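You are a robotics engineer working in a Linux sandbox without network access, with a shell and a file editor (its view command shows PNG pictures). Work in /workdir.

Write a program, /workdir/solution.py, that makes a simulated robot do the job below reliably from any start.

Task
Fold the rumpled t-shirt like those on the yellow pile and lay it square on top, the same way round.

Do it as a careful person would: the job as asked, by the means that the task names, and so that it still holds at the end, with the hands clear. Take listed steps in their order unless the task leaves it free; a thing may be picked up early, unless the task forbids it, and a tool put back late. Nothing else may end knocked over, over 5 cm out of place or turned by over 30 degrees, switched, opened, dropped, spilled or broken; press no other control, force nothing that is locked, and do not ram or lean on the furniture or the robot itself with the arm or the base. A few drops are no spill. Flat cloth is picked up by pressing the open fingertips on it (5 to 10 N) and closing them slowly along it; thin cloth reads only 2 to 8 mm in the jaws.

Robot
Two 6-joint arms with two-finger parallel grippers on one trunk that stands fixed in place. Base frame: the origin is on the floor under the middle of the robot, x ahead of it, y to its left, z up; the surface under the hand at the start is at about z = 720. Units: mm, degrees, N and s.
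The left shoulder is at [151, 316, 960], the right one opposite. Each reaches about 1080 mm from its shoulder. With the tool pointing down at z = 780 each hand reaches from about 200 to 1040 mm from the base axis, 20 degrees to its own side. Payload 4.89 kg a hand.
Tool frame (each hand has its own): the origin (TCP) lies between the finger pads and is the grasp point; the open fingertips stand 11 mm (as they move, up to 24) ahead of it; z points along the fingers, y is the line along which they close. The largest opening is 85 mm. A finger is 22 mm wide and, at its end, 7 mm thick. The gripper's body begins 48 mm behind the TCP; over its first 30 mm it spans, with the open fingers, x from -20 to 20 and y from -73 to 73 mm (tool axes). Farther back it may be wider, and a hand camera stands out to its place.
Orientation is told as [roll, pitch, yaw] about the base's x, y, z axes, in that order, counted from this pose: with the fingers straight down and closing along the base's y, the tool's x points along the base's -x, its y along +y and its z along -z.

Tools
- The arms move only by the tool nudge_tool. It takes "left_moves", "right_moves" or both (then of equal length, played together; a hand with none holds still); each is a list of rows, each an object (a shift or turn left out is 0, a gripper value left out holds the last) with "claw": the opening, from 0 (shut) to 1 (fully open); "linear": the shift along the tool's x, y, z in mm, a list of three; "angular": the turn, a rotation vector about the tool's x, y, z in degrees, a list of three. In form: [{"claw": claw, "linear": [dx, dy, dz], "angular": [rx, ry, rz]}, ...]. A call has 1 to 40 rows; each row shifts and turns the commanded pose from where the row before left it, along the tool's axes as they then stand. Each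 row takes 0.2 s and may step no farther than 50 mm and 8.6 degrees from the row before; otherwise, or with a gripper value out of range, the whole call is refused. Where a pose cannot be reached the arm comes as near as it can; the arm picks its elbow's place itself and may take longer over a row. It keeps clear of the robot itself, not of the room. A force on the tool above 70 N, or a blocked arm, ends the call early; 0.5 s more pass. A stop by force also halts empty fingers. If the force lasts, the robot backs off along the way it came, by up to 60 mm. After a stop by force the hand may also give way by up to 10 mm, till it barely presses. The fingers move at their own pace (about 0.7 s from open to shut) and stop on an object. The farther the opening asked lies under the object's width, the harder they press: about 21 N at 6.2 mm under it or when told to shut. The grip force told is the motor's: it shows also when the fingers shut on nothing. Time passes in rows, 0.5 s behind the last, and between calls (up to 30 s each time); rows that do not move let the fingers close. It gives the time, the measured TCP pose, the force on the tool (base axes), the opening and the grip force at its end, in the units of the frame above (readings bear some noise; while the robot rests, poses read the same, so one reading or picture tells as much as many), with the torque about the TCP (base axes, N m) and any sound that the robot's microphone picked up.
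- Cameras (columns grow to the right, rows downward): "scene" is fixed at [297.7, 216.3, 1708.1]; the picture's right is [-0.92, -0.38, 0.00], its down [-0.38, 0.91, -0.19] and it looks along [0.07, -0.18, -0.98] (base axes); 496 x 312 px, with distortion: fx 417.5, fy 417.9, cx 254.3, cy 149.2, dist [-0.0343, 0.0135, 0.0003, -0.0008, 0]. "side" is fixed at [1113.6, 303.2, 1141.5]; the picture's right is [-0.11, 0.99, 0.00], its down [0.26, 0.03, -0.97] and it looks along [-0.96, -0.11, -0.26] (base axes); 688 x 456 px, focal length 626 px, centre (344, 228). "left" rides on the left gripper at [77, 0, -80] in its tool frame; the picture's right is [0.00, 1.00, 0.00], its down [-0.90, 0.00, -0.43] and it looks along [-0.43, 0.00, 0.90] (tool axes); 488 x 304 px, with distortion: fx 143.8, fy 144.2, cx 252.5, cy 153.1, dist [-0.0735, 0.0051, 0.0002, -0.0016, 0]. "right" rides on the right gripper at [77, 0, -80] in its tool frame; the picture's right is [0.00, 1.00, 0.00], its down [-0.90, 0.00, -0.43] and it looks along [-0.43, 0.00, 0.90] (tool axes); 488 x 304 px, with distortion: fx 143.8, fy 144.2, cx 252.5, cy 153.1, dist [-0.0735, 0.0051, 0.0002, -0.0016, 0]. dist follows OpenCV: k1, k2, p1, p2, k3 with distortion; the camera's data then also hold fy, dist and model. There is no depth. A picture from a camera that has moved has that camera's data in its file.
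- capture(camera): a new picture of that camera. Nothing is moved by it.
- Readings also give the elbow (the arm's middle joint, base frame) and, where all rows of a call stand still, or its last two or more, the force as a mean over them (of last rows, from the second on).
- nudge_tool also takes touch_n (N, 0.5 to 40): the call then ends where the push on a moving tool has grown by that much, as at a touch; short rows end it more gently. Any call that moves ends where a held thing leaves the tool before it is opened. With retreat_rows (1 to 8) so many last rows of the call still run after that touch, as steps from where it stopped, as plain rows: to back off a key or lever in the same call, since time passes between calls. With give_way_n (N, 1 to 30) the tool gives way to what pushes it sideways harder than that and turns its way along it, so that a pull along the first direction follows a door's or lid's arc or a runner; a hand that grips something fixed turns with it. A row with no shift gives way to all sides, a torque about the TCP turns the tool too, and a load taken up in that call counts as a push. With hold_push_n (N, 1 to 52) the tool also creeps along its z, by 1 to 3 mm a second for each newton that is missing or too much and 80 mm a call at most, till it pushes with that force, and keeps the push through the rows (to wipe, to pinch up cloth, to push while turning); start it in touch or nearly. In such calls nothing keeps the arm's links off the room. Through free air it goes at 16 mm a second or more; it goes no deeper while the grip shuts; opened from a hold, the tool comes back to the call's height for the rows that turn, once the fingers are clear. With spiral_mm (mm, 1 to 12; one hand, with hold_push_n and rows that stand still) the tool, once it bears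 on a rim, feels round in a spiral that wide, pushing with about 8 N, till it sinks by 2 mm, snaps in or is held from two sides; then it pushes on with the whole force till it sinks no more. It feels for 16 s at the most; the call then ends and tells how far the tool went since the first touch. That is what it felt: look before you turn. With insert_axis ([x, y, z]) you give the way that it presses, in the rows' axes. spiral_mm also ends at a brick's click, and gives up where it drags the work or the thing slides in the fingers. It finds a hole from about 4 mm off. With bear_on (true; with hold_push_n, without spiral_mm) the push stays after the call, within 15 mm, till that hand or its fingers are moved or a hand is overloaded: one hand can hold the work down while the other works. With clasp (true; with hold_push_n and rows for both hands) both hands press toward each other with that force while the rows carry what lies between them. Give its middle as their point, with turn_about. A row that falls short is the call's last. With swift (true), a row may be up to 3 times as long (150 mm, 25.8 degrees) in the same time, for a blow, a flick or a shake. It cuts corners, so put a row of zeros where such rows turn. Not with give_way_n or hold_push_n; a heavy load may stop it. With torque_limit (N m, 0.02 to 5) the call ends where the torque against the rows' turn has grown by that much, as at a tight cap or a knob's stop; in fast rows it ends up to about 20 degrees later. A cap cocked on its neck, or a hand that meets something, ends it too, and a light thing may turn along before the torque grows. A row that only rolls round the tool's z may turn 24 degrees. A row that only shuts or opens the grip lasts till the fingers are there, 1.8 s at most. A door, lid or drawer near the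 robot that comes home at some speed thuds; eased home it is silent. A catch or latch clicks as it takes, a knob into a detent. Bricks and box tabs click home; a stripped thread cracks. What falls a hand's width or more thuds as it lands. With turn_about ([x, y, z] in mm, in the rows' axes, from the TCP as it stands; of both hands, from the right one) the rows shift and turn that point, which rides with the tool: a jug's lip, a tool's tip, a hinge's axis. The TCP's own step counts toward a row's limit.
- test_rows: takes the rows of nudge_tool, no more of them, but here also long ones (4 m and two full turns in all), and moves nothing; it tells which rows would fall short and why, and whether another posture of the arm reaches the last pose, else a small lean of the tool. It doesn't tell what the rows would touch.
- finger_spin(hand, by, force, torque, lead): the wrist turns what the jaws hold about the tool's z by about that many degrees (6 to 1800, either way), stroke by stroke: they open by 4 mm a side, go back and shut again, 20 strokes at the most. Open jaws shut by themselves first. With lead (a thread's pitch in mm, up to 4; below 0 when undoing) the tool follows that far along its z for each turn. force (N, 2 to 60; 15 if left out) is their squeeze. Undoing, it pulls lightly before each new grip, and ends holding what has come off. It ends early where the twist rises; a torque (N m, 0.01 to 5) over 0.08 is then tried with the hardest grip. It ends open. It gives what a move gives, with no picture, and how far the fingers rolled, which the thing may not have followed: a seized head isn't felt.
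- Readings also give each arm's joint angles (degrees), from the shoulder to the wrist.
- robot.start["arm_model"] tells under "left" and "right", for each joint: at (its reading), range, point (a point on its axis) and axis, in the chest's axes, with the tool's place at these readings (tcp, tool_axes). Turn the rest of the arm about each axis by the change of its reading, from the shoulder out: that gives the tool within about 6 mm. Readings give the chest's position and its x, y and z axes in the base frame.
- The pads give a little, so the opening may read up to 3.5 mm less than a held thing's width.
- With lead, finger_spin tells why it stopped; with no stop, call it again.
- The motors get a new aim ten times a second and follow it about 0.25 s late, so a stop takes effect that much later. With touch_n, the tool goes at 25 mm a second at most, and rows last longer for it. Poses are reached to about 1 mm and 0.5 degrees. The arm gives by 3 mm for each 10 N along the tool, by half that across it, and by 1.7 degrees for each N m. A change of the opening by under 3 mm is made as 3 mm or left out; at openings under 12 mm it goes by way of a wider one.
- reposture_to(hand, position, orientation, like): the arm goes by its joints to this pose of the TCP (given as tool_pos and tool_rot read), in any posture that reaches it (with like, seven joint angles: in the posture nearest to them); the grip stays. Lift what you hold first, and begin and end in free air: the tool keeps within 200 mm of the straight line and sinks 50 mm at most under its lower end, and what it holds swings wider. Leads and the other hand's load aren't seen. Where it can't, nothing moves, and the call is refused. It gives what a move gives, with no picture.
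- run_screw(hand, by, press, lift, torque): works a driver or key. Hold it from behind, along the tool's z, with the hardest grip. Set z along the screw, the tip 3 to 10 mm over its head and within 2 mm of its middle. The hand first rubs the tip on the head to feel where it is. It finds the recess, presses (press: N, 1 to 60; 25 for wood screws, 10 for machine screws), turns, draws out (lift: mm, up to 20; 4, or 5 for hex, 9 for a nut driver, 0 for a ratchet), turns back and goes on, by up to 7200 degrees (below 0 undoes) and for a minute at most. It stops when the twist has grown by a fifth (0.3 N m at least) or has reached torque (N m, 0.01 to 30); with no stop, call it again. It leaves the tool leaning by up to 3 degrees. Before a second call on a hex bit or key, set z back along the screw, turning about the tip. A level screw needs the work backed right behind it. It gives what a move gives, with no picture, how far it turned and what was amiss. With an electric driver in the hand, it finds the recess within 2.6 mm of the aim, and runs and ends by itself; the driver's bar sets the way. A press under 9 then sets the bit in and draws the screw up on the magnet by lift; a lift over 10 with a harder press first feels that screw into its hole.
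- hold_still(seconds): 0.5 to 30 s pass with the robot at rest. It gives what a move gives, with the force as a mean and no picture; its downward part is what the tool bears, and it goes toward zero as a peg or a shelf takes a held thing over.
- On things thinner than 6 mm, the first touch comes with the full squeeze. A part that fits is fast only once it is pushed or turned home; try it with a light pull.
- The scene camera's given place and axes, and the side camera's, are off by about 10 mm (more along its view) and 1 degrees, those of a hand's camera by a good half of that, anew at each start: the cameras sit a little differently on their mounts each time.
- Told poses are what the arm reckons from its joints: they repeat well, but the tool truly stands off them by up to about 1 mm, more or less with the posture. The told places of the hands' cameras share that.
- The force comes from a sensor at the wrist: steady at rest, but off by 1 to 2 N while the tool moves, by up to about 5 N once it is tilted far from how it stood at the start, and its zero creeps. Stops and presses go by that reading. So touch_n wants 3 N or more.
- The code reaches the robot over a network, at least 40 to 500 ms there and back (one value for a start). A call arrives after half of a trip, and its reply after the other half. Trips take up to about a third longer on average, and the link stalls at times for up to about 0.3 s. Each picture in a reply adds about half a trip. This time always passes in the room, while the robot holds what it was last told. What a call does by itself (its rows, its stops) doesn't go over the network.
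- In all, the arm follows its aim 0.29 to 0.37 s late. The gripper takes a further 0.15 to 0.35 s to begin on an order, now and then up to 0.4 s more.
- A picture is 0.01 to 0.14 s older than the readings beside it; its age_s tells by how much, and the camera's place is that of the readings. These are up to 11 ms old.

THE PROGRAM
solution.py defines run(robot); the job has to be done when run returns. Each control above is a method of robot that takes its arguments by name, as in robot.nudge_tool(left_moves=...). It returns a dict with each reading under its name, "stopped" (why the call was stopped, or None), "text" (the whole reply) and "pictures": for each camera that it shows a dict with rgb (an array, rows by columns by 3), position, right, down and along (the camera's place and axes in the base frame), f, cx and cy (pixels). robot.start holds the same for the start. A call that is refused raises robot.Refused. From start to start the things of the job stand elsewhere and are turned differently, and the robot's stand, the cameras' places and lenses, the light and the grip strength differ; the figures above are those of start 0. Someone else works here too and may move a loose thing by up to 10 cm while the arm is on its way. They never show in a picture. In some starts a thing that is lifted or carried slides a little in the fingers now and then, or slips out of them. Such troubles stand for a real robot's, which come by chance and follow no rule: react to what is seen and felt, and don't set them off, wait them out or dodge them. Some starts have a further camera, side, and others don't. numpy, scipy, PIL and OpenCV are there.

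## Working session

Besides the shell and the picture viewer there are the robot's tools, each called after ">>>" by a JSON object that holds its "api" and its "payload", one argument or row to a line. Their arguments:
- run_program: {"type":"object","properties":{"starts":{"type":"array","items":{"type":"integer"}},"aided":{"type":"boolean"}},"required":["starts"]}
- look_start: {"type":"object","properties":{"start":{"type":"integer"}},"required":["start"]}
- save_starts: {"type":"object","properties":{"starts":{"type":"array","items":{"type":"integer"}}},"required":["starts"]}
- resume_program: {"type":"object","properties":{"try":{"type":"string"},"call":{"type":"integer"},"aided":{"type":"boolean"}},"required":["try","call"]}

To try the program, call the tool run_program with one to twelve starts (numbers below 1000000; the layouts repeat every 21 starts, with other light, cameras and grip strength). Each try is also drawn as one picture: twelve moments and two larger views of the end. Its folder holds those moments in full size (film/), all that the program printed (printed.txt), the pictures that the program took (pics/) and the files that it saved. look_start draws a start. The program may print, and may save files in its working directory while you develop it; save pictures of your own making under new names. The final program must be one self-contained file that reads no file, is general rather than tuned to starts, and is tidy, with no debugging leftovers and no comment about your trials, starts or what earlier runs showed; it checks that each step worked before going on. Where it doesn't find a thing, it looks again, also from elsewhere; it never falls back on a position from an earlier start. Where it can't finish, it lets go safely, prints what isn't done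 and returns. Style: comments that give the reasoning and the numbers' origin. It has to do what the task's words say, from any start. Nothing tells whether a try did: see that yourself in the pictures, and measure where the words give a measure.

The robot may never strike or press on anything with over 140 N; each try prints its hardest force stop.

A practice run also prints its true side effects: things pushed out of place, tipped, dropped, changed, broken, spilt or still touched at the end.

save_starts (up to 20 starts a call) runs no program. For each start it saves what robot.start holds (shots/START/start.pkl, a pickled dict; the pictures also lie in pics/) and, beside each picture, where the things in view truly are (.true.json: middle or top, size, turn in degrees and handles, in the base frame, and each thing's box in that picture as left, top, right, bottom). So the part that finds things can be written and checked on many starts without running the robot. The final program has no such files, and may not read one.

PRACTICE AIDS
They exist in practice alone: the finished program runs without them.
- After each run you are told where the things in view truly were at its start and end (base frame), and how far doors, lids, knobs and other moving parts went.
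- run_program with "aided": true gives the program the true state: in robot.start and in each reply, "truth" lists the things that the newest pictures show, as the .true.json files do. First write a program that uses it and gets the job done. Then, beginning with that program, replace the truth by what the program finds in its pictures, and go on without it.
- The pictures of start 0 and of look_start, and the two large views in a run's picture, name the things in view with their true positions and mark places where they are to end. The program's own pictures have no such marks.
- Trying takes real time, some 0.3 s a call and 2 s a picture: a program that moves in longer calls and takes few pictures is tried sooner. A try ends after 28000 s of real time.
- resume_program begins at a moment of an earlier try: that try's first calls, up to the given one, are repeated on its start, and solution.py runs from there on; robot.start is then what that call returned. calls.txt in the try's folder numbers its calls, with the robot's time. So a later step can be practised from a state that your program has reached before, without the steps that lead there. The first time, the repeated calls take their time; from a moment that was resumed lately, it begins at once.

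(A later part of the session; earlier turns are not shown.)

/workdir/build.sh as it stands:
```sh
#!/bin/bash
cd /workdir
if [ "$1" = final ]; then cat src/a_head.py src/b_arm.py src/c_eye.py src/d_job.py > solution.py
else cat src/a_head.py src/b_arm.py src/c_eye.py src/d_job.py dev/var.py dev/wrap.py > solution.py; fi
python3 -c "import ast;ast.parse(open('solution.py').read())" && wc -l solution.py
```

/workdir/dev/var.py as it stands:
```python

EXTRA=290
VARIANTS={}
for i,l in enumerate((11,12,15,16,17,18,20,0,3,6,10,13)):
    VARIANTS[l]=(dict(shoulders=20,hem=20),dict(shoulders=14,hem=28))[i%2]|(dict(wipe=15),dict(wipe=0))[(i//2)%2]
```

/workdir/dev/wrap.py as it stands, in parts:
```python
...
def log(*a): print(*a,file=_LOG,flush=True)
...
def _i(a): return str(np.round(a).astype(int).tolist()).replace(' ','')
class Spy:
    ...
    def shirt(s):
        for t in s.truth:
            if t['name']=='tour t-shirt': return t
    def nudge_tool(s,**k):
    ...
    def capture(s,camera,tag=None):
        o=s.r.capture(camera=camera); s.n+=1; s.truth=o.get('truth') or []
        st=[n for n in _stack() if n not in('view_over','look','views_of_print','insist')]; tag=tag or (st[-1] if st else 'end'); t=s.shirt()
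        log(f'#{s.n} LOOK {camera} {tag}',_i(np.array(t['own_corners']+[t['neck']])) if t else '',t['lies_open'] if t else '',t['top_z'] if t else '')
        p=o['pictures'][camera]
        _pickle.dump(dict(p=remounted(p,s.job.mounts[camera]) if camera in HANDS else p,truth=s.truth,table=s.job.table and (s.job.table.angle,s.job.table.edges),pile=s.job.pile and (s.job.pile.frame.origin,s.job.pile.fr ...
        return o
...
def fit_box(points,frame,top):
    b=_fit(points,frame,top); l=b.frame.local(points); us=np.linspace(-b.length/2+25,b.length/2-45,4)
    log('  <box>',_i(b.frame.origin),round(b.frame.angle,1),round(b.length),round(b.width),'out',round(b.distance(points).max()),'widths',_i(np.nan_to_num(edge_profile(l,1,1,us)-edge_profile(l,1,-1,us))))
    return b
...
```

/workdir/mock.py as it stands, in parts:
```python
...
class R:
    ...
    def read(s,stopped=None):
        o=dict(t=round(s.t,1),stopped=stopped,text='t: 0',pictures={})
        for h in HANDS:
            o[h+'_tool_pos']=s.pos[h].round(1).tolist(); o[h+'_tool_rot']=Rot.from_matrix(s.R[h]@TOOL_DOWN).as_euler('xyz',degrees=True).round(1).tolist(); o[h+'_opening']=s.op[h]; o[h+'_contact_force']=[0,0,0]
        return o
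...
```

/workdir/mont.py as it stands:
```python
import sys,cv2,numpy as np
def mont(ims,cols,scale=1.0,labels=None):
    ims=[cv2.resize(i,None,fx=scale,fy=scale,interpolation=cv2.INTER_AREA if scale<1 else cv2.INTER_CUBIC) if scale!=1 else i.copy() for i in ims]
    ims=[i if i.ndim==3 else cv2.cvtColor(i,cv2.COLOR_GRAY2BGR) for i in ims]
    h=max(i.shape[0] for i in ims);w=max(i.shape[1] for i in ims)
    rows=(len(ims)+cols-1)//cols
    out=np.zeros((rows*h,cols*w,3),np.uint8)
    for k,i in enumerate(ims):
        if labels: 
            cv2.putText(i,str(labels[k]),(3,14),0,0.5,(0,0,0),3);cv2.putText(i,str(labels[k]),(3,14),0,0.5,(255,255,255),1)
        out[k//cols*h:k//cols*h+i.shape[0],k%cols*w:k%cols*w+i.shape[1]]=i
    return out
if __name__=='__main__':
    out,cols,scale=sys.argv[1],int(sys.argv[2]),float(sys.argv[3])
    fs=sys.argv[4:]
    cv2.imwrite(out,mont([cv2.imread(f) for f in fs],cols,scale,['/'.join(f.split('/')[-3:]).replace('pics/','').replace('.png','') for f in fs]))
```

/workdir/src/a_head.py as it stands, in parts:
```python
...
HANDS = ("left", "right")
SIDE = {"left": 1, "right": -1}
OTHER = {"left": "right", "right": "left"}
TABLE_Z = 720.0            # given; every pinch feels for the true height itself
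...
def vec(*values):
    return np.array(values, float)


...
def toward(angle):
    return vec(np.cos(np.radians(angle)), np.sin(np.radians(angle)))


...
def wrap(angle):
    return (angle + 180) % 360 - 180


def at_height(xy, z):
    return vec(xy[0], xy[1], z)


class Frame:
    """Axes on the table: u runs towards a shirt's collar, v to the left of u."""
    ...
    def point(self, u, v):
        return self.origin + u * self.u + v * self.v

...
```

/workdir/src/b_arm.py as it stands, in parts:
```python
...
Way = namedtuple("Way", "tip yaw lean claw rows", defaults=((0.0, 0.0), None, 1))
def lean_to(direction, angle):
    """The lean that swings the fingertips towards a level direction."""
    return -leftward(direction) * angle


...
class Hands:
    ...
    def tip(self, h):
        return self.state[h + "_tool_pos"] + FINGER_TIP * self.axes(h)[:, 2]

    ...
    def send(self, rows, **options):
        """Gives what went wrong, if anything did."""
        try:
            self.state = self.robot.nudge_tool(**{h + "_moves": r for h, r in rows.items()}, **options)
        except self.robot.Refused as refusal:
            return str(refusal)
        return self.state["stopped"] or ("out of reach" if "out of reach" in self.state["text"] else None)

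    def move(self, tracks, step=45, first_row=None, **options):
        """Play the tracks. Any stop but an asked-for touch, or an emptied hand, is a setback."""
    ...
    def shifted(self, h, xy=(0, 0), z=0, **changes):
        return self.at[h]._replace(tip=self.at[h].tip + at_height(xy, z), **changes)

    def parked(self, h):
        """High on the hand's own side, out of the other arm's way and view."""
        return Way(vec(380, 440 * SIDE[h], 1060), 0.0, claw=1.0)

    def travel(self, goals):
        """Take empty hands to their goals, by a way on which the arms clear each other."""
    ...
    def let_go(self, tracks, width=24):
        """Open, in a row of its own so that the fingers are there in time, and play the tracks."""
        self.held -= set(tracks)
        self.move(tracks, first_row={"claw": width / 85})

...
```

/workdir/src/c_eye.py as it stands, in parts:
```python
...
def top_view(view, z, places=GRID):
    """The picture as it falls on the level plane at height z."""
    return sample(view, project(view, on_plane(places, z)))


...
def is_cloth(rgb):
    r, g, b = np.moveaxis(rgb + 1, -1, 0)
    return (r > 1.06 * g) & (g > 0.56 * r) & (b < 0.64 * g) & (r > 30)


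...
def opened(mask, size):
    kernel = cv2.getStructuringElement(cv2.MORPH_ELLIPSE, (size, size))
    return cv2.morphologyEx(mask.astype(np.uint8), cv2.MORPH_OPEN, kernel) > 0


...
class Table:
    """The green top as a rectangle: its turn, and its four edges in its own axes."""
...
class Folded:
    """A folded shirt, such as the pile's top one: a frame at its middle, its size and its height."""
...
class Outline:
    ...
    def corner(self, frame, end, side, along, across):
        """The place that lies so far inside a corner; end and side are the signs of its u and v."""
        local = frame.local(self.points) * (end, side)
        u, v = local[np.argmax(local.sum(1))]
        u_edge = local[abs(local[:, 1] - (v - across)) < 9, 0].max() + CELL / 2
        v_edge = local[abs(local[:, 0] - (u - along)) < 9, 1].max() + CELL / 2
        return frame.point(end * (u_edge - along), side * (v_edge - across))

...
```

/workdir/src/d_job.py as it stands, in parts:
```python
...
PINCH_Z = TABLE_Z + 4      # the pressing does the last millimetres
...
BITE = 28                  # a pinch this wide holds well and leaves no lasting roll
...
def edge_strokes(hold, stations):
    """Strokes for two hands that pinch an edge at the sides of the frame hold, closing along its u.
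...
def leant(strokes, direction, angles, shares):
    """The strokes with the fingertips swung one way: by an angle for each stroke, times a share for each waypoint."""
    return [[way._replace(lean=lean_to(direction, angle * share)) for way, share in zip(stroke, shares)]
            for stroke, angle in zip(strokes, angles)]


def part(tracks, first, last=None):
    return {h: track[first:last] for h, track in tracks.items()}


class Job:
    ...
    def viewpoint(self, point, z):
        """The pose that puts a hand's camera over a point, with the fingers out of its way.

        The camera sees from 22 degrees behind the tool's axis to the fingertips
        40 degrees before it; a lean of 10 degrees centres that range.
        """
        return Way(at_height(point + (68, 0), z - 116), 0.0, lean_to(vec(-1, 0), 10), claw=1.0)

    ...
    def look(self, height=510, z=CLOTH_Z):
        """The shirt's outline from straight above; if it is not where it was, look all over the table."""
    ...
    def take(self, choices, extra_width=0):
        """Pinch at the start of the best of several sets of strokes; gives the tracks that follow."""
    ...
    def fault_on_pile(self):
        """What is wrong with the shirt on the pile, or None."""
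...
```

View /workdir/runs/009_start63/film.png

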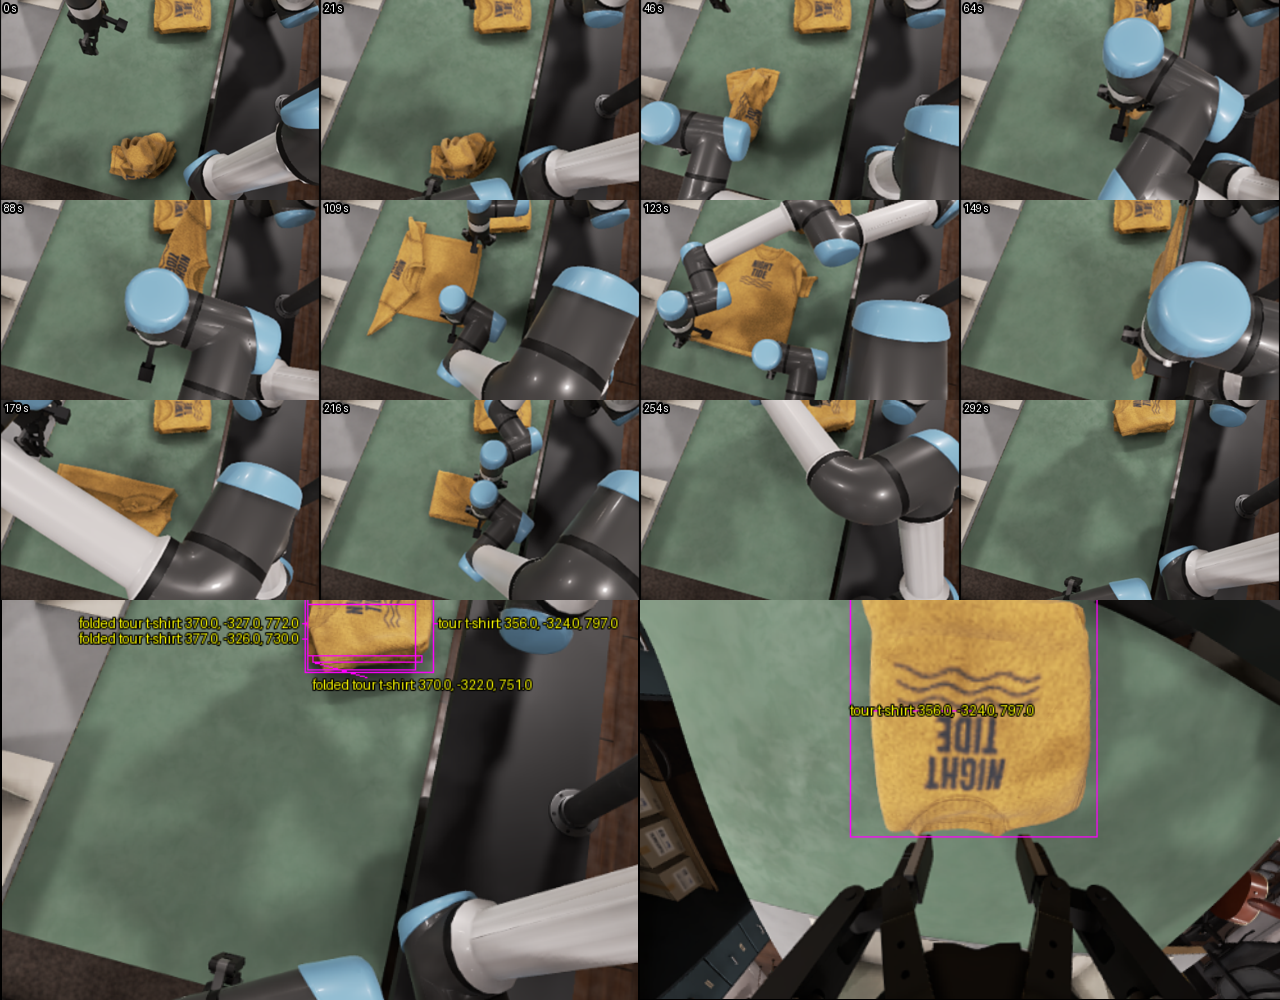

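```bash
cd /workdir && cp -r src src_009 && cat > mkstate.py <<'EOF'
# usage: mkstate.py try:call ...  -> dev/states.py (job state at those moments, keyed by the robot's time)
import sys,pickle,glob,re,numpy as np,os
states=eval(open('dev/states.py').read().split('=',1)[1]) if os.path.exists('dev/states.py') else {}
for a in sys.argv[1:]:
    tr,call=a.split(':');call=int(call)
    fs=[f for f in sorted(glob.glob(f'runs/{tr}/look_*.pkl')) if int(re.search(r'look_(\d+)',f)[1])<=call]
    d=pickle.load(open(fs[-1],'rb'))
    t=[float(l.split()[1]) for l in open(f'runs/{tr}/calls.txt') if l.split()[0]==str(call)][0]
    sh=[x for x in d['truth'] if x['name']=='tour t-shirt']
    f=lambda v:np.round(np.array(v,float),3).tolist()
    states[t]=dict(name=a,table=(f(d['table'][0]),f(d['table'][1])),pile=[f(x) for x in d['pile']],mounts={h:f(m) for h,m in d['mounts'].items()},shirt=f(sh[0]['centre'][:2]) if sh else [540,0])
open('dev/states.py','w').write('STATES='+repr(states)+'\n')
print({k:v['name'] for k,v in states.items()})
EOF
python3 mkstate.py 009_start63:88 009_start74:108 009_start63:79 009_start74:99
cat > dev/resume.py <<'EOF'

_full=run
def run(robot):
    if robot.start['t']<1: return _full(robot)
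    st=STATES[min(STATES,key=lambda t:abs(t-robot.start['t']))]
    spy=Spy(robot); spy.start=dict(robot.start)
    log('resumed',st['name'],robot.start['t'],list(robot.start))
    if 'arm_model' not in spy.start:
        spy.start['arm_model']={h:{'point':[[60,420*SIDE[h],0]]} for h in HANDS}; spy.start['chest position']=[0,0,960]
    job=spy.job=Job(spy)
    job.table=Table.__new__(Table); job.table.angle,job.table.edges=st['table'][0],vec(*st['table'][1])
    job.pile=Folded(Frame(*st['pile'][:2]),*st['pile'][2:]); job.mounts={h:vec(*m) for h,m in st['mounts'].items()}
    job.shirt_at=vec(*st['shirt'])
    try: experiment(job,spy,st['name'])
    except Exception: log(_tb.format_exc()); print(_tb.format_exc()[-600:])
def peek(spy,tag,cam='side'):
    try: spy.capture(cam,tag)
    except Exception as e: log('no',cam,e)
def finish(job,spy):
    job.fault_on_pile(); print(np.round(job.seen,2).tolist())
    log('PILE',[(_i(x['centre']),x['yaw']) for x in spy.truth if x['name'].startswith('folded')])
    peek(spy,'end')
EOF
cat > dev/exp.py <<'EOF'

def stack_foot(self,spy,angle,bite,inset,across=22):
        pile = self.pile
        shirt = self.look(330, TABLE_Z + 14)
        packet = fit_box(shirt.points, Frame(shirt.middle, angle), TABLE_Z + 28)
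        grips = [shirt.corner(packet.frame, -1, side, inset, across) for side in (1, -1)]
        middle, span = (grips[0] + grips[1]) / 2, np.linalg.norm(grips[0] - grips[1])
        hold = Frame(middle, packet.frame.angle + 180)
        goal = Frame(pile.frame.origin, pile.frame.angle + 180)
        turn = wrap(pile.frame.angle - hold.angle)
        hanging = packet.length - inset - bite/2 + 22
        high = pile.top + hanging + 20
        stations = [(middle, PINCH_Z+4, 0, span), (hold.point(-0.3 * hanging, 0), TABLE_Z + 0.6 * hanging, 0, span),
                    (hold.point(-0.7 * hanging, 0), high, 0, span), (goal.point(-pile.length / 2 - 25, 0), high, turn, span)]
        for slant in (97, 75, 55, 35, 15, 0):
            u, z = (hanging - 35 * min(1, slant / 55)) * toward(slant)
            stations.append((goal.point(u - packet.length / 2 -8, 0), pile.top + z + 20, turn, span))
        foot = stations[-1][0]
        stations += [(foot + 15 * goal.u, pile.top + 55, turn, span), (pile.frame.origin, pile.top + 130, turn, span)]
        shares = np.interp(range(len(stations)), (4, 7), (0, 1))
        tracks = self.take([leant(edge_strokes(hold, stations), goal.u, leans, shares)
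                            for leans in ((0, 0), (15, 0), (22, 15), (30, 30))],bite-BITE)
        self.hands.move(part(tracks, 0, 2), step=40); peek(spy,'lifted')
        self.hands.move(part(tracks, 2, 3), step=40); peek(spy,'over')
        self.hands.move(part(tracks, 3, -2), step=25)
        self.hands.let_go(part(tracks, -2))

def experiment(job,spy,name):
    stack_foot(job,spy,175,46,24)
    finish(job,spy)
EOF
sed -i 's#dev/var.py dev/wrap.py#dev/var.py dev/wrap.py dev/states.py dev/resume.py dev/exp.py#' build.sh && ./build.sh
```

```text
{227.3: '009_start63:88', 274.8: '009_start74:108', 201.6: '009_start63:79', 249.1: '009_start74:99'}
1445 solution.py
```

>>> {"api": "resume_program", "payload": {
  "try": "009_start63",
  "call": 88,
  "aided": true
}}

```text
start 63: the program ran to its end; ended at 263 s after 16 calls; force stops 0; side effects: none; picture: runs/010_start63/film.png
truly, at the start (base frame, mm): tour t-shirt middle [374.0, 290.0, 757.0], its own corners (two of the hem, then the upper outer ends) [[342.0, 212.0, 722.0], [350.0, 305.0, 722.0], [476.0, 278.0, 721.0], [286.0, 255.0, 721.0]], the middle of its top edge [464.0, 356.0, 727.0], 17% lying open
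truly, at the end (base frame, mm): tour t-shirt middle [355.0, -326.0, 797.0], its own corners (two of the hem, then the upper outer ends) [[446.0, -262.0, 790.0], [460.0, -338.0, 791.0], [367.0, -342.0, 799.0], [366.0, -311.0, 790.0]], the middle of its top edge [485.0, -308.0, 784.0], 26% lying open; folded tour t-shirt middle [370.0, -327.0, 772.0], turned -76.0 degrees; folded tour t-shirt middle [370.0, -322.0, 751.0], turned -75.0 degrees; folded tour t-shirt middle [377.0, -326.0, 730.0], turned -77.0 degrees
[40.0, 0.84, 0.73, 9.94, -6.35, 2.0, 16.34]
```

```bash
ls -t /workdir/runs | head -3
```

```text
010_start63
009_start66
009_start73
```

```bash
cd /workdir && cut -c1-220 runs/010_start63/log.txt; python3 v.py tmp/a.png 2 1 raw runs/010_start63/look_*side.pkl runs/010_start63/look_*fault*right.pkl; python3 v.py tmp/b.png 2 1.5 p runs/010_start63/look_*fault*right.pkl
```

```text
resumed 009_start63:88 227.3 ['stopped', 'text', 't', 'left_tool_pos', 'left_tool_rot', 'left_contact_force', 'left_torque', 'left_opening', 'left_grasp_force', 'left_joint angles', 'left_elbow', 'right_tool_pos', 'right
#1 view_over.travel.move[1] t=228.4 w=2  l:[502,81,959][0,10,0] o85.2 F[0,0,-1] r:[380,-440,1084][0,0,0] o85.2 F[0,0,0]
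#2 LOOK left stack_foot [[308,96,726],[332,76,738],[445,71,731],[423,87,749],[310,67,722]] 0.24 766.0
  <box> [427,77] 179.3 233 184 out 5 widths [184,184,185,184]
  <assign> (42, {'left': ('[519,145,728]', -91, '[353,-260,906]'), 'right': ('[517,3,728]', 89, '[386,-398,906]')})
#3 pinch.travel.move[12] t=232.3 w=6  l:[518,146,851][0,0,-91] o46.5 F[-1,-1,0] r:[516,4,853][0,0,89] o46.5 F[0,0,0]
#4 take.pinch.move[3] t=233.7 w=11  l:[520,145,752][0,0,-91] o46.5 F[0,0,1] r:[519,4,752][0,0,89] o46.5 F[0,0,1]
#5 stack_foot.take.pinch[9] t=242.6 w=122  l:[519,144,753][0,0,-90] o8.0 F[-1,0,7] r:[519,3,752][0,0,90] o8.5 F[-1,1,7]
#6 experiment.stack_foot.move[9] t=245.2 w=150  l:[372,148,1025][0,0,-91] o7.2 F[1,-1,0] r:[373,5,1025][0,0,89] o8.0 F[0,1,0]
#7 LOOK side lifted [[368,113,799],[364,48,809],[369,64,908],[357,91,896],[398,63,781]] 0.07 1024.0
#8 experiment.stack_foot.move[10] t=249.2 w=181  l:[488,-228,1027][0,0,-77] o7.2 F[1,0,-1] r:[522,-365,1029][0,0,104] o8.0 F[0,0,-1]
#9 LOOK side over [[484,-266,801],[496,-331,813],[499,-313,909],[482,-288,899],[523,-309,783]] 0.07 1028.0
#10 experiment.stack_foot.move[17] t=253.7 w=223  l:[280,-278,821][-22,0,-76] o7.2 F[0,0,2] r:[310,-416,820][15,0,104] o8.0 F[-1,0,2]
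#11 stack_foot.let_go.move[5] t=256.8 w=240  l:[361,-258,927][-22,0,-77] o24.5 F[0,0,-2] r:[392,-397,928][15,0,104] o24.0 F[0,0,0]
#12 view_over.travel.move[16] t=260.8 w=243  l:[378,439,1085][0,0,0] o85.2 F[0,0,-1] r:[441,-199,987][0,10,0] o85.2 F[0,0,0]
#13 LOOK right fault_on_pile [[446,-262,790],[460,-338,791],[367,-342,799],[366,-311,790],[485,-308,784]] 0.26 821.0
#14 view_over.travel.move[3] t=262.5 w=245  l:[381,440,1084][0,0,0] o85.2 F[0,0,0] r:[441,-330,988][0,10,0] o85.2 F[0,1,0]
#15 LOOK right fault_on_pile [[446,-262,790],[460,-338,791],[367,-342,799],[366,-311,790],[485,-308,784]] 0.26 821.0
  <fault_on_pile> (None, 'h,agree,match,along,across,angle,beyond', [40.0, 0.84, 0.73, 9.94, -6.35, 2.0, 16.34])
PILE [('[370,-327,772]', -76.0), ('[370,-322,751]', -75.0), ('[377,-326,730]', -77.0)]
#16 LOOK side end [[446,-262,790],[460,-338,791],[367,-342,799],[366,-311,790],[485,-308,784]] 0.26 821.0
```

View /workdir/tmp/a.png

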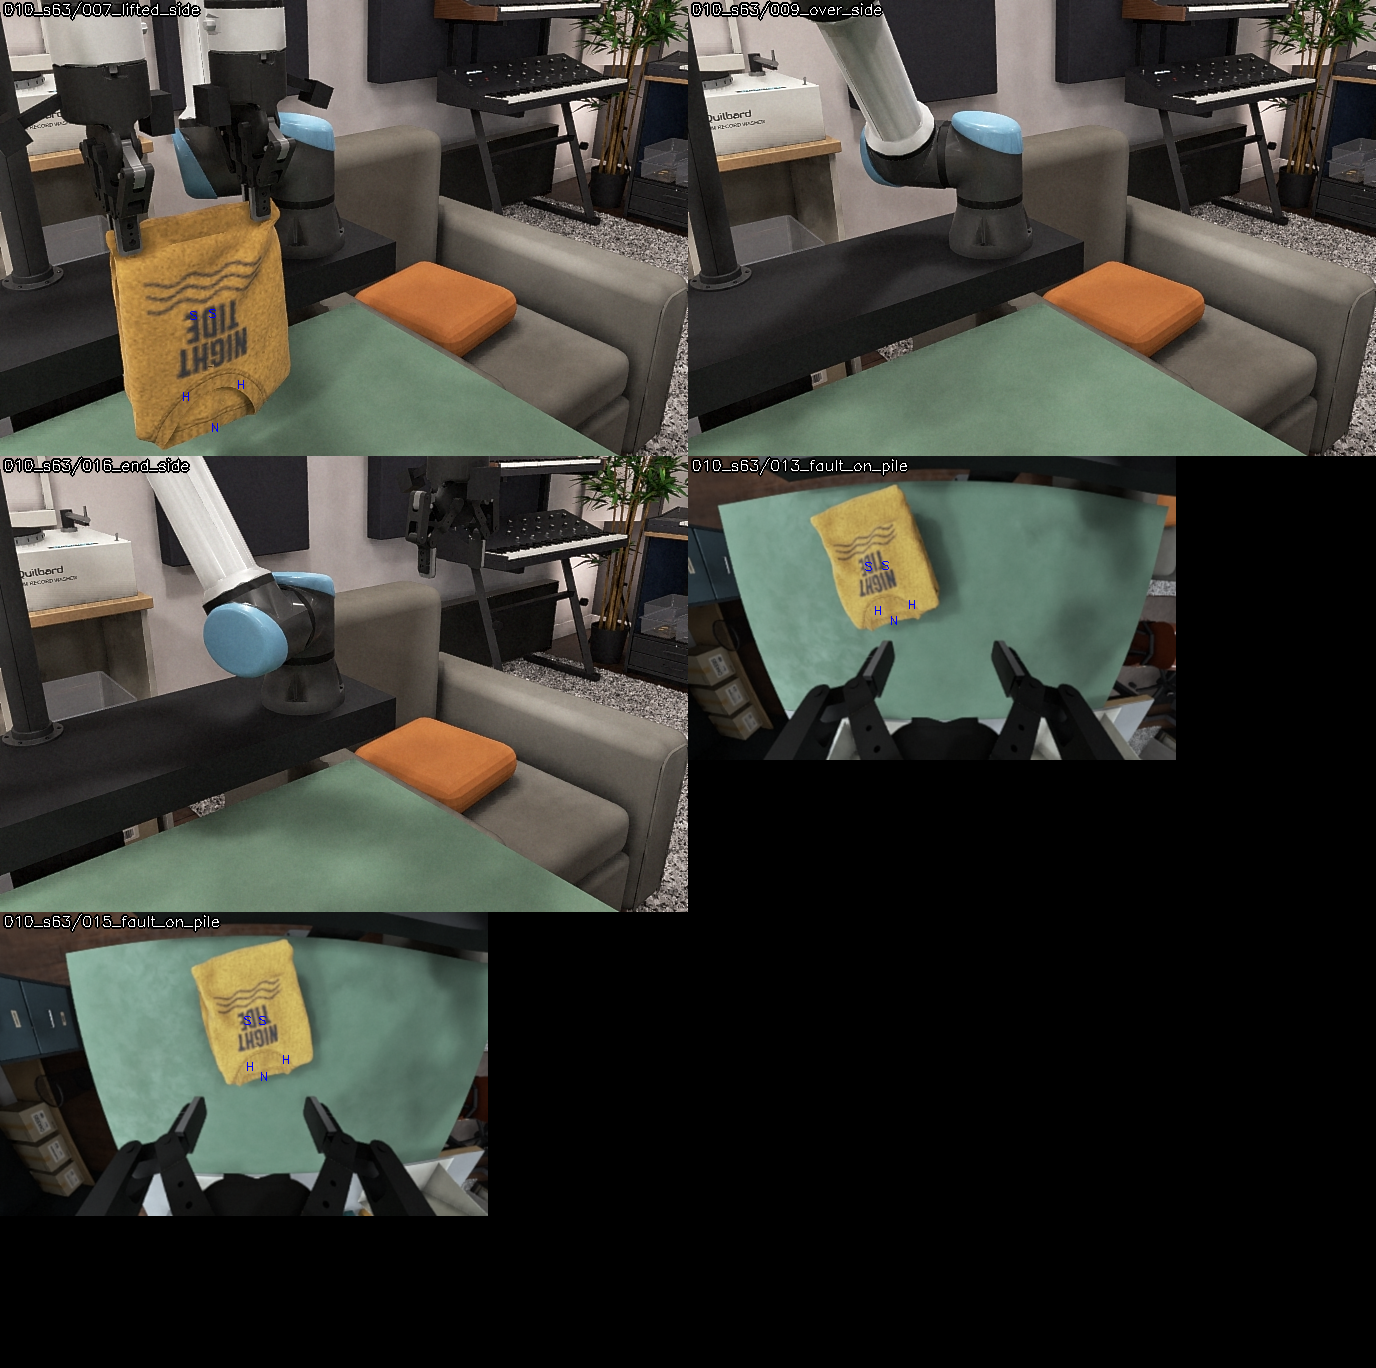

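View /workdir/tmp/b.png

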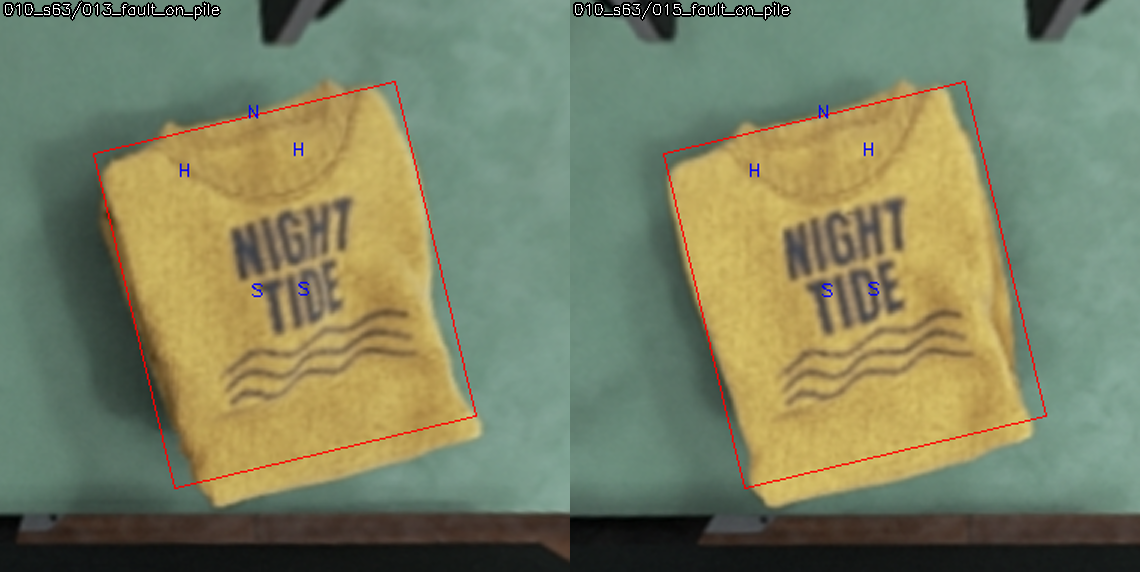

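```bash
cd /workdir && cat >> dev/resume.py <<'EOF'
def low_views(job,spy,frame,z,h='right'):
    job.hands.travel({h:Way(at_height(frame.point(30,190),z+15),frame.angle+90,lean_to(-frame.v,55),claw=1.)}); spy.capture(h,'low')
def pat(job,spy,spots,z,force=8):
    hands=job.hands
    for s in spots:
        hands.travel({h:w._replace(tip=at_height(w.tip,z+50)) for h,w in s.items()})
        hands.move({h:[w._replace(tip=at_height(w.tip,z))] for h,w in s.items()})
        hands.send({h:[{}]*2 for h in s},hold_push_n=force)
        for h in s: hands.at[h]=hands.at[h]._replace(tip=hands.tip(h))
        hands.move({h:[hands.shifted(h,z=50)] for h in s})
EOF
python3 - <<'EOF'
s=open('/workdir/dev/exp.py').read()
s=s[:s.index('def experiment')]+'''def experiment(job,spy,name):
    peek(spy,'before')
    f=Frame((427,77),179.3)
    pat(job,spy,[{'left':Way(at_height(f.point(u,0),0),0.,claw=c)} for u,c in((-10,.6),(30,.6),(70,.6),(95,1.))],TABLE_Z+4)
    job.look(330,TABLE_Z+14); peek(spy,'after')
'''
open('/workdir/dev/exp.py','w').write(s)
EOF
./build.sh
```

```text
1457 solution.py
```

>>> {"api": "resume_program", "payload": {
  "try": "009_start63",
  "call": 88,
  "aided": true
}}

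```text
start 63: the program ran to its end; ended at 233 s after 5 calls; force stops 0; side effects: none; picture: runs/011_start63/film.png
truly, at the start (base frame, mm): tour t-shirt middle [374.0, 290.0, 757.0], its own corners (two of the hem, then the upper outer ends) [[342.0, 212.0, 722.0], [350.0, 305.0, 722.0], [476.0, 278.0, 721.0], [286.0, 255.0, 721.0]], the middle of its top edge [464.0, 356.0, 727.0], 17% lying open
truly, at the end (base frame, mm): tour t-shirt middle [430.0, 81.0, 733.0], its own corners (two of the hem, then the upper outer ends) [[311.0, 92.0, 725.0], [333.0, 75.0, 737.0], [445.0, 72.0, 731.0], [423.0, 88.0, 747.0]], the middle of its top edge [310.0, 67.0, 722.0], 24% lying open; folded tour t-shirt middle [370.0, -327.0, 772.0], turned -76.0 degrees; folded tour t-shirt middle [370.0, -322.0, 751.0], turned -75.0 degrees; folded tour t-shirt middle [377.0, -326.0, 730.0], turned -77.0 degrees
.6),(30,.6),(70,.6),(95,1.))],TABLE_Z+4)
    ~~~^^^^^^^^^^^^^^^^^^^^^^^^^^^^^^^^^^^^^^^^^^^^^^^^^^^^^^^^^^^^^^^^^^^^^^^^^^^^^^^^^^^^^^^^^^^^^^^^^^^^^^^^^^^^^^^^^^^^
  File "solution.py", line 1425, in pat
    hands.move({h:[hands.shifted(h,z=50)] for h in s})
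    ~~~~~~~~~~^^^^^^^^^^^^^^^^^^^^^^^^^^^^^^^^^^^^^^^^
  File "solution.py", line 1349, in traced
    try: r=f(self,*a,**k)
           ~^^^^^^^^^^^^^
  File "solution.py", line 285, in move
    raise Setback(trouble)
<run_path>.Setback: stopped in row 2 (left hand): the held thing left the tool; the commanded pose is now the measured one
```

```bash
cd /workdir; d=$(ls -td runs/* | head -1); cut -c1-200 $d/log.txt; python3 - <<EOF
import pickle,glob,cv2,numpy as np
ims=[cv2.resize(pickle.load(open(f,'rb'))['p']['rgb'][300:456,40:400,::-1],None,fx=3,fy=3,interpolation=cv2.INTER_CUBIC) for f in sorted(glob.glob('$d/look_*side.pkl'))]
cv2.imwrite('tmp/a.png',np.vstack(ims))
EOF
```

```text
resumed 009_start63:88 227.3 ['stopped', 'text', 't', 'left_tool_pos', 'left_tool_rot', 'left_contact_force', 'left_torque', 'left_opening', 'left_grasp_force', 'left_joint angles', 'left_elbow', 'rig
#1 LOOK side before [[308,96,726],[332,76,738],[445,71,731],[423,87,749],[310,67,722]] 0.24 766.0
#2 pat.travel.move[4] t=229.2 w=4  l:[437,77,799][0,0,0] o51.2 F[0,1,1]
#3 experiment.pat.move[2] t=230.4 w=13  l:[438,77,752][0,0,0] o52.5 F[-2,2,12]
#4 experiment.pat[2] t=231.7 w=25  l:[438,77,752][0,0,0] o52.0 F[-1,2,11]
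#5 experiment.pat.move[2] t=232.8 w=34 stopped in row 2 (left hand): the held thing left the tool;  l:[438,78,799][-1,0,0] o41.5 F[0,1,0]
  <move> SETBACK stopped in row 2 (left hand): the held thing left the tool; the commanded pose is now the measured one
Traceback (most recent call last):
  File "solution.py", line 1407, in run
    try: experiment(job,spy,st['name'])
         ~~~~~~~~~~^^^^^^^^^^^^^^^^^^^^
  File "solution.py", line 1456, in experiment
    pat(job,spy,[{'left':Way(at_height(f.point(u,0),0),0.,claw=c)} for u,c in((-10,.6),(30,.6),(70,.6),(95,1.))],TABLE_Z+4)
    ~~~^^^^^^^^^^^^^^^^^^^^^^^^^^^^^^^^^^^^^^^^^^^^^^^^^^^^^^^^^^^^^^^^^^^^^^^^^^^^^^^^^^^^^^^^^^^^^^^^^^^^^^^^^^^^^^^^^^^^
  File "solution.py", line 1425, in pat
    hands.move({h:[hands.shifted(h,z=50)] for h in s})
    ~~~~~~~~~~^^^^^^^^^^^^^^^^^^^^^^^^^^^^^^^^^^^^^^^^
  File "solution.py", line 1349, in traced
    try: r=f(self,*a,**k)
           ~^^^^^^^^^^^^^
  File "solution.py", line 285, in move
    raise Setback(trouble)
<run_path>.Setback: stopped in row 2 (left hand): the held thing left the tool; the commanded pose is now the measured one
```

View /workdir/tmp/a.png

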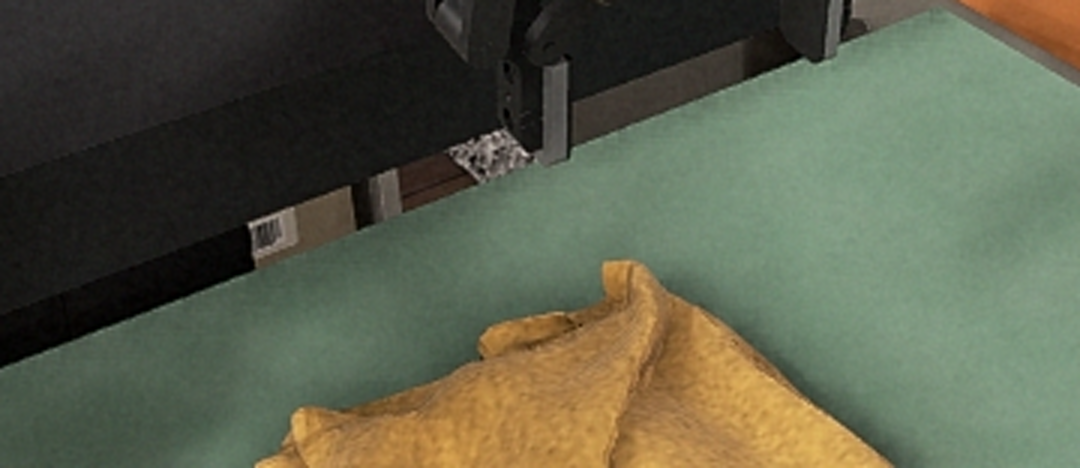

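```bash
cd /workdir && cat >> dev/resume.py <<'EOF'
def scan(job,spy,middle,z,tag='scan'):
    h='left' if middle[1]>0 else 'right'
    for dy in (90,0,-90):
        job.hands.travel({h:job.viewpoint(middle+(0,dy),z+265),OTHER[h]:job.hands.parked(OTHER[h])}); spy.capture(h,tag)
EOF
cat > hmap.py <<'EOF'
# usage: hmap.py out dir:tag ...   height maps from triples of views
import sys,pickle,glob,cv2,numpy as np
exec(''.join(open('/workdir/src/'+f).read() for f in('a_head.py','b_arm.py','c_eye.py')))
from mont import mont
def hmap(fs):
    ds=[pickle.load(open(f,'rb')) for f in fs]; d=ds[1]
    t=[x for x in d.get('truth') or [] if x['name']=='tour t-shirt']
    P=Folded(Frame(*d['pile'][:2]),*d['pile'][2:])
    c=vec(*t[0]['centre'][:2]) if t else P.frame.origin; on=np.linalg.norm(c-P.frame.origin)<100
    fr=P.frame if on else Frame(c,0); z0=782 if on else 720
    u,v=np.meshgrid(np.arange(160,-160,-1.),np.arange(150,-150,-1.),indexing='ij'); pl=fr.origin+u[...,None]*fr.u+v[...,None]*fr.v
    zs=np.arange(z0-(30 if on else 4),z0+62,1.5); cost=[]; cols=[]
    G=lambda a,s:cv2.GaussianBlur(a,(0,0),s)
    for z in zs:
        tv=[top_view(x['p'],z,pl) for x in ds]; g=[np.log(x[...,0].clip(1,255)+x[...,1].clip(1,255)+20) for x in tv]; g=[G(x,.8)-G(x,7) for x in g]
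        n=[x/np.sqrt(G(x*x,5)+1e-5) for x in g]
        cost.append(sum(G(n[a]*n[b],6) for a in range(len(n)) for b in range(a))); cols.append(tv[1])
    k=np.argmax(cost,0); H=cv2.medianBlur(zs[k].astype(np.float32),5)-z0
    rgb=np.take_along_axis(np.array(cols),k[None,...,None],0)[0]
    mask=opened(is_cloth(top_view(d['p'],z0+10,pl)),5); inner=cv2.erode(mask.astype(np.uint8),np.ones((17,17),np.uint8))>0
    im=cv2.applyColorMap((H.clip(0,50)*5).astype(np.uint8),cv2.COLORMAP_TURBO); im[~mask]=0
    pic=top_view(d['p'],z0+12,pl).clip(0,255).astype(np.uint8)[...,::-1].copy()
    if on:
        for x in(im,pic): cv2.rectangle(x,(150-107,160-122),(150+107,160+122),(255,255,255),1)
    print(fs[1],'top',t and t[0]['top_z']-z0,'pct5,50,90,98',np.percentile(H[inner],[5,50,90,98]).round(),'std',H[inner].std().round(1))
    return np.vstack([pic,im])
ims=[];labs=[]
for a in sys.argv[2:]:
    d,tag=a.split(':'); fs=sorted(glob.glob(f'runs/{d}/look_*_{tag}_*.pkl'))
    for i in range(0,len(fs)-2,3): ims.append(hmap(fs[i:i+3])); labs.append(d+' '+tag)
cv2.imwrite(sys.argv[1],mont(ims,min(len(ims),6),1.3 if len(ims)<5 else 1,labs))
EOF
python3 - <<'EOF'
s=open('/workdir/dev/exp.py').read()
s=s[:s.index('def experiment')]+'''def experiment(job,spy,name):
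    f=Frame((427,77),179.3)
    scan(job,spy,f.origin,730)
    pat(job,spy,[{'left':Way(at_height(f.point(u,v),0),0.,claw=0.)} for u,v in((0,0),(35,-20),(35,20),(70,0),(90,-65),(90,65))],TABLE_Z+5)
    scan(job,spy,f.origin,730)
'''
open('/workdir/dev/exp.py','w').write(s)
EOF
./build.sh
```

```text
1461 solution.py
```

>>> {"api": "resume_program", "payload": {
  "try": "009_start63",
  "call": 88,
  "aided": true
}}

```text
start 63: the program ran to its end; ended at 268 s after 36 calls; force stops 0; side effects: none; picture: runs/012_start63/film.png
truly, at the start (base frame, mm): tour t-shirt middle [374.0, 290.0, 757.0], its own corners (two of the hem, then the upper outer ends) [[342.0, 212.0, 722.0], [350.0, 305.0, 722.0], [476.0, 278.0, 721.0], [286.0, 255.0, 721.0]], the middle of its top edge [464.0, 356.0, 727.0], 17% lying open
truly, at the end (base frame, mm): tour t-shirt middle [430.0, 81.0, 733.0], its own corners (two of the hem, then the upper outer ends) [[307.0, 96.0, 726.0], [332.0, 71.0, 732.0], [446.0, 72.0, 729.0], [422.0, 88.0, 748.0]], the middle of its top edge [310.0, 67.0, 722.0], 24% lying open; folded tour t-shirt middle [370.0, -327.0, 772.0], turned -76.0 degrees; folded tour t-shirt middle [370.0, -322.0, 751.0], turned -75.0 degrees; folded tour t-shirt middle [377.0, -326.0, 730.0], turned -77.0 degrees
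```

```bash
cd /workdir; d=$(ls -td runs/* | head -1); cut -c1-160 $d/log.txt | grep -v travel; python3 hmap.py tmp/a.png $(basename $d):scan
```

```text
resumed 009_start63:88 227.3 ['stopped', 'text', 't', 'left_tool_pos', 'left_tool_rot', 'left_contact_force', 'left_torque', 'left_opening', 'left_grasp_force',
#2 LOOK left scan [[308,96,726],[332,76,738],[445,71,731],[423,87,749],[310,67,722]] 0.24 766.0
#4 LOOK left scan [[308,96,726],[332,76,738],[445,71,731],[423,87,749],[310,67,722]] 0.24 766.0
#6 LOOK left scan [[308,96,726],[332,76,738],[445,71,731],[423,87,749],[310,67,722]] 0.24 766.0
#8 experiment.pat.move[2] t=235.1 w=11  l:[428,77,754][0,0,0] o0.0 F[-1,0,16]
#9 experiment.pat[2] t=236.3 w=17  l:[428,76,755][0,0,0] o0.0 F[-2,-1,10]
#10 experiment.pat.move[2] t=237.5 w=23  l:[427,78,802][0,0,0] o0.0 F[0,0,0]
#12 experiment.pat.move[2] t=240.0 w=28  l:[393,97,756][0,0,0] o0.0 F[-2,2,21]
#13 experiment.pat[2] t=241.3 w=36  l:[393,98,757][0,0,0] o0.0 F[-1,0,11]
#14 experiment.pat.move[2] t=242.5 w=41  l:[393,97,803][0,0,0] o0.0 F[0,0,0]
#16 experiment.pat.move[2] t=244.7 w=46  l:[392,58,752][0,0,0] o0.0 F[1,1,9]
#17 experiment.pat[2] t=245.9 w=53  l:[392,58,752][0,0,0] o0.0 F[0,1,9]
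#18 experiment.pat.move[2] t=247.1 w=59  l:[392,58,799][0,0,0] o0.0 F[0,0,0]
#20 experiment.pat.move[2] t=250.0 w=66  l:[358,78,752][0,0,0] o0.0 F[0,1,11]
#21 experiment.pat[2] t=251.2 w=72  l:[358,78,752][0,0,0] o0.0 F[0,2,8]
#22 experiment.pat.move[2] t=252.4 w=76  l:[357,78,800][0,0,0] o0.0 F[0,0,0]
#24 experiment.pat.move[2] t=254.9 w=81  l:[338,144,752][0,0,0] o0.0 F[0,0,7]
#25 experiment.pat[2] t=256.1 w=87  l:[339,144,751][0,0,0] o0.0 F[-1,1,9]
#26 experiment.pat.move[2] t=257.3 w=92  l:[338,144,798][0,0,0] o0.0 F[0,0,0]
#28 experiment.pat.move[2] t=259.9 w=95  l:[337,13,752][0,0,0] o0.0 F[0,2,8]
#29 experiment.pat[2] t=261.1 w=101  l:[337,13,752][0,0,0] o0.0 F[0,2,8]
#30 experiment.pat.move[2] t=262.4 w=105  l:[337,13,799][0,0,0] o0.0 F[0,-1,0]
#32 LOOK left scan [[307,96,726],[332,71,732],[446,72,729],[422,88,748],[310,67,722]] 0.24 762.0
#34 LOOK left scan [[307,96,726],[332,71,732],[446,72,729],[422,88,748],[310,67,722]] 0.24 762.0
#36 LOOK left scan [[307,96,726],[332,71,732],[446,72,729],[422,88,748],[310,67,722]] 0.24 762.0
runs/012_start63/look_004_scan_left.pkl top 46.0 pct5,50,90,98 [20. 30. 42. 60.] std 9.6
runs/012_start63/look_034_scan_left.pkl top 42.0 pct5,50,90,98 [17. 28. 40. 60.] std 9.3
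```

View /workdir/tmp/a.png

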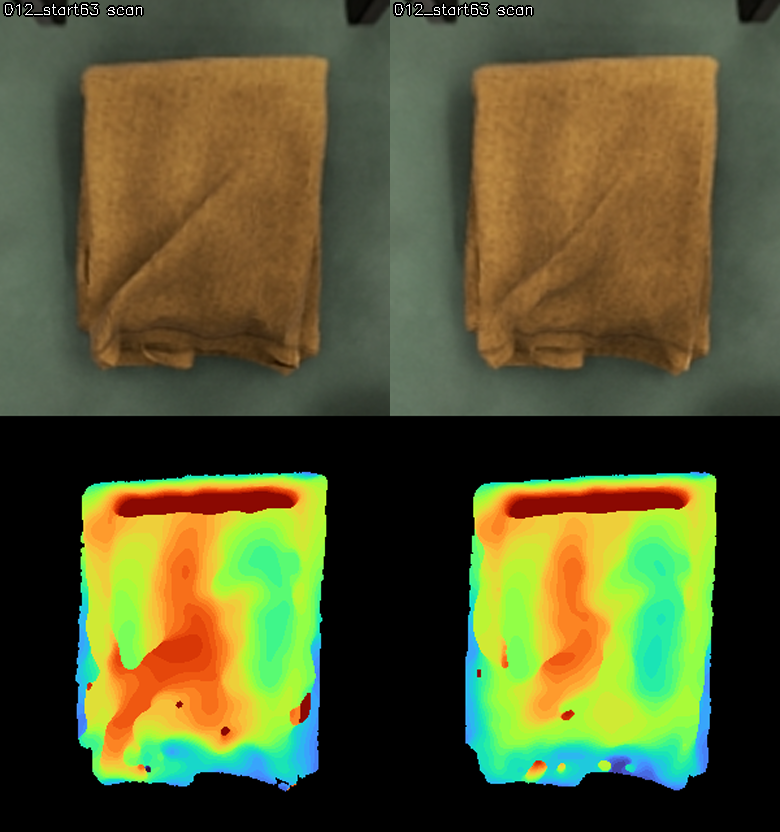

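```bash
cd /workdir && python3 - <<'EOF'
s=open('/workdir/dev/resume.py').read()
s=s.replace("for dy in (90,0,-90):\n        job.hands.travel({h:job.viewpoint(middle+(0,dy),z+265)","for d in ((-25,85),(10,0),(-25,-85)):\n        job.hands.travel({h:job.viewpoint(middle+d,z+275)")
open('/workdir/dev/resume.py','w').write(s)
s=open('/workdir/dev/exp.py').read()
s=s.replace("def stack_foot(self,spy,angle,bite,inset,across=22):","def stack_foot(self,spy,angle,bite,inset,across=22,land=-8,wipe=((15,55),),width=24):")
s=s.replace("packet.length / 2 -8, 0)","packet.length / 2 +land, 0)")
s=s.replace("stations += [(foot + 15 * goal.u, pile.top + 55, turn, span), (pile.frame.origin","stations += [(foot + a * goal.u, pile.top + b, turn, span) for a,b in wipe]+[(pile.frame.origin")
s=s.replace("part(tracks, 3, -2)","part(tracks, 3, -1-len(wipe))").replace("let_go(part(tracks, -2))","let_go(part(tracks, -1-len(wipe)),width)")
s=s.replace("; peek(spy,'lifted')","").replace("; peek(spy,'over')","")
s=s[:s.index('def experiment')]+'''def experiment(job,spy,name):
    stack_foot(job,spy,175,38,20,land=-12)
    scan(job,spy,job.pile.frame.origin,790)
'''
open('/workdir/dev/exp.py','w').write(s)
EOF
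./build.sh
```

```text
1459 solution.py
```

>>> {"api": "resume_program", "payload": {
  "try": "009_start63",
  "call": 88,
  "aided": true
}}

```text
start 63: the program ran to its end; ended at 267 s after 15 calls; force stops 0; side effects: none; picture: runs/013_start63/film.png
truly, at the start (base frame, mm): tour t-shirt middle [374.0, 290.0, 757.0], its own corners (two of the hem, then the upper outer ends) [[342.0, 212.0, 722.0], [350.0, 305.0, 722.0], [476.0, 278.0, 721.0], [286.0, 255.0, 721.0]], the middle of its top edge [464.0, 356.0, 727.0], 17% lying open
truly, at the end (base frame, mm): tour t-shirt middle [357.0, -330.0, 797.0], its own corners (two of the hem, then the upper outer ends) [[449.0, -269.0, 790.0], [462.0, -347.0, 788.0], [368.0, -345.0, 799.0], [370.0, -314.0, 790.0]], the middle of its top edge [486.0, -317.0, 784.0], 26% lying open; folded tour t-shirt middle [370.0, -327.0, 772.0], turned -76.0 degrees; folded tour t-shirt middle [370.0, -322.0, 751.0], turned -75.0 degrees; folded tour t-shirt middle [377.0, -326.0, 730.0], turned -77.0 degrees
```

```bash
cd /workdir; d=$(ls -td runs/* | head -1); cut -c1-160 $d/log.txt | grep -v travel; python3 hmap.py tmp/a.png $(basename $d):scan; python3 - <<'EOF'
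s=open('/workdir/dev/exp.py').read()
s=s.replace("stack_foot(job,spy,175,38,20,land=-12)","stack_foot(job,spy,175,46,24,land=-22,wipe=((20,20),(40,24),(40,70)))")
open('/workdir/dev/exp.py','w').write(s)
EOF
./build.sh
```

```text
resumed 009_start63:88 227.3 ['stopped', 'text', 't', 'left_tool_pos', 'left_tool_rot', 'left_contact_force', 'left_torque', 'left_opening', 'left_grasp_force',
#2 LOOK left stack_foot [[308,96,726],[332,76,738],[445,71,731],[423,87,749],[310,67,722]] 0.24 766.0
  <box> [427,77] 179.6 232 184 out 6 widths [184,183,186,184]
  <assign> (41, {'left': ('[522,145,728]', -90, '[353,-261,906]'), 'right': ('[521,5,728]', 90, '[386,-397,906]')})
#4 take.pinch.move[3] t=234.7 w=11  l:[522,145,753][0,0,-91] o38.0 F[-1,0,3] r:[521,5,752][0,0,90] o38.8 F[0,1,2]
#5 stack_foot.take.pinch[7] t=243.3 w=71  l:[522,145,753][0,0,-91] o6.5 F[1,-2,7] r:[520,6,753][0,0,90] o8.5 F[-1,0,7]
#6 experiment.stack_foot.move[9] t=246.8 w=91  l:[370,145,1032][0,0,-90] o6.0 F[1,0,-1] r:[370,7,1032][0,0,90] o8.0 F[0,0,0]
#7 experiment.stack_foot.move[11] t=250.0 w=105  l:[487,-229,1035][0,0,-77] o6.0 F[1,1,0] r:[521,-364,1036][0,0,104] o8.0 F[0,1,-1]
#8 experiment.stack_foot.move[17] t=254.2 w=131  l:[278,-281,820][-22,0,-76] o6.0 F[1,-2,3] r:[308,-417,821][15,0,104] o8.0 F[-1,0,4]
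#9 stack_foot.let_go.move[5] t=257.8 w=146  l:[361,-259,926][-22,0,-76] o24.0 F[0,0,-1] r:[390,-396,929][15,0,104] o24.5 F[0,0,-1]
#11 LOOK right scan [[449,-269,790],[462,-347,788],[368,-345,799],[370,-314,790],[486,-317,784]] 0.26 822.0
#13 LOOK right scan [[449,-269,790],[462,-347,788],[368,-345,799],[370,-314,790],[486,-317,784]] 0.26 822.0
#15 LOOK right scan [[449,-269,790],[462,-347,788],[368,-345,799],[370,-314,790],[486,-317,784]] 0.26 822.0
runs/013_start63/look_013_scan_right.pkl top 40.0 pct5,50,90,98 [15. 26. 32. 44.] std 6.6
1459 solution.py
```

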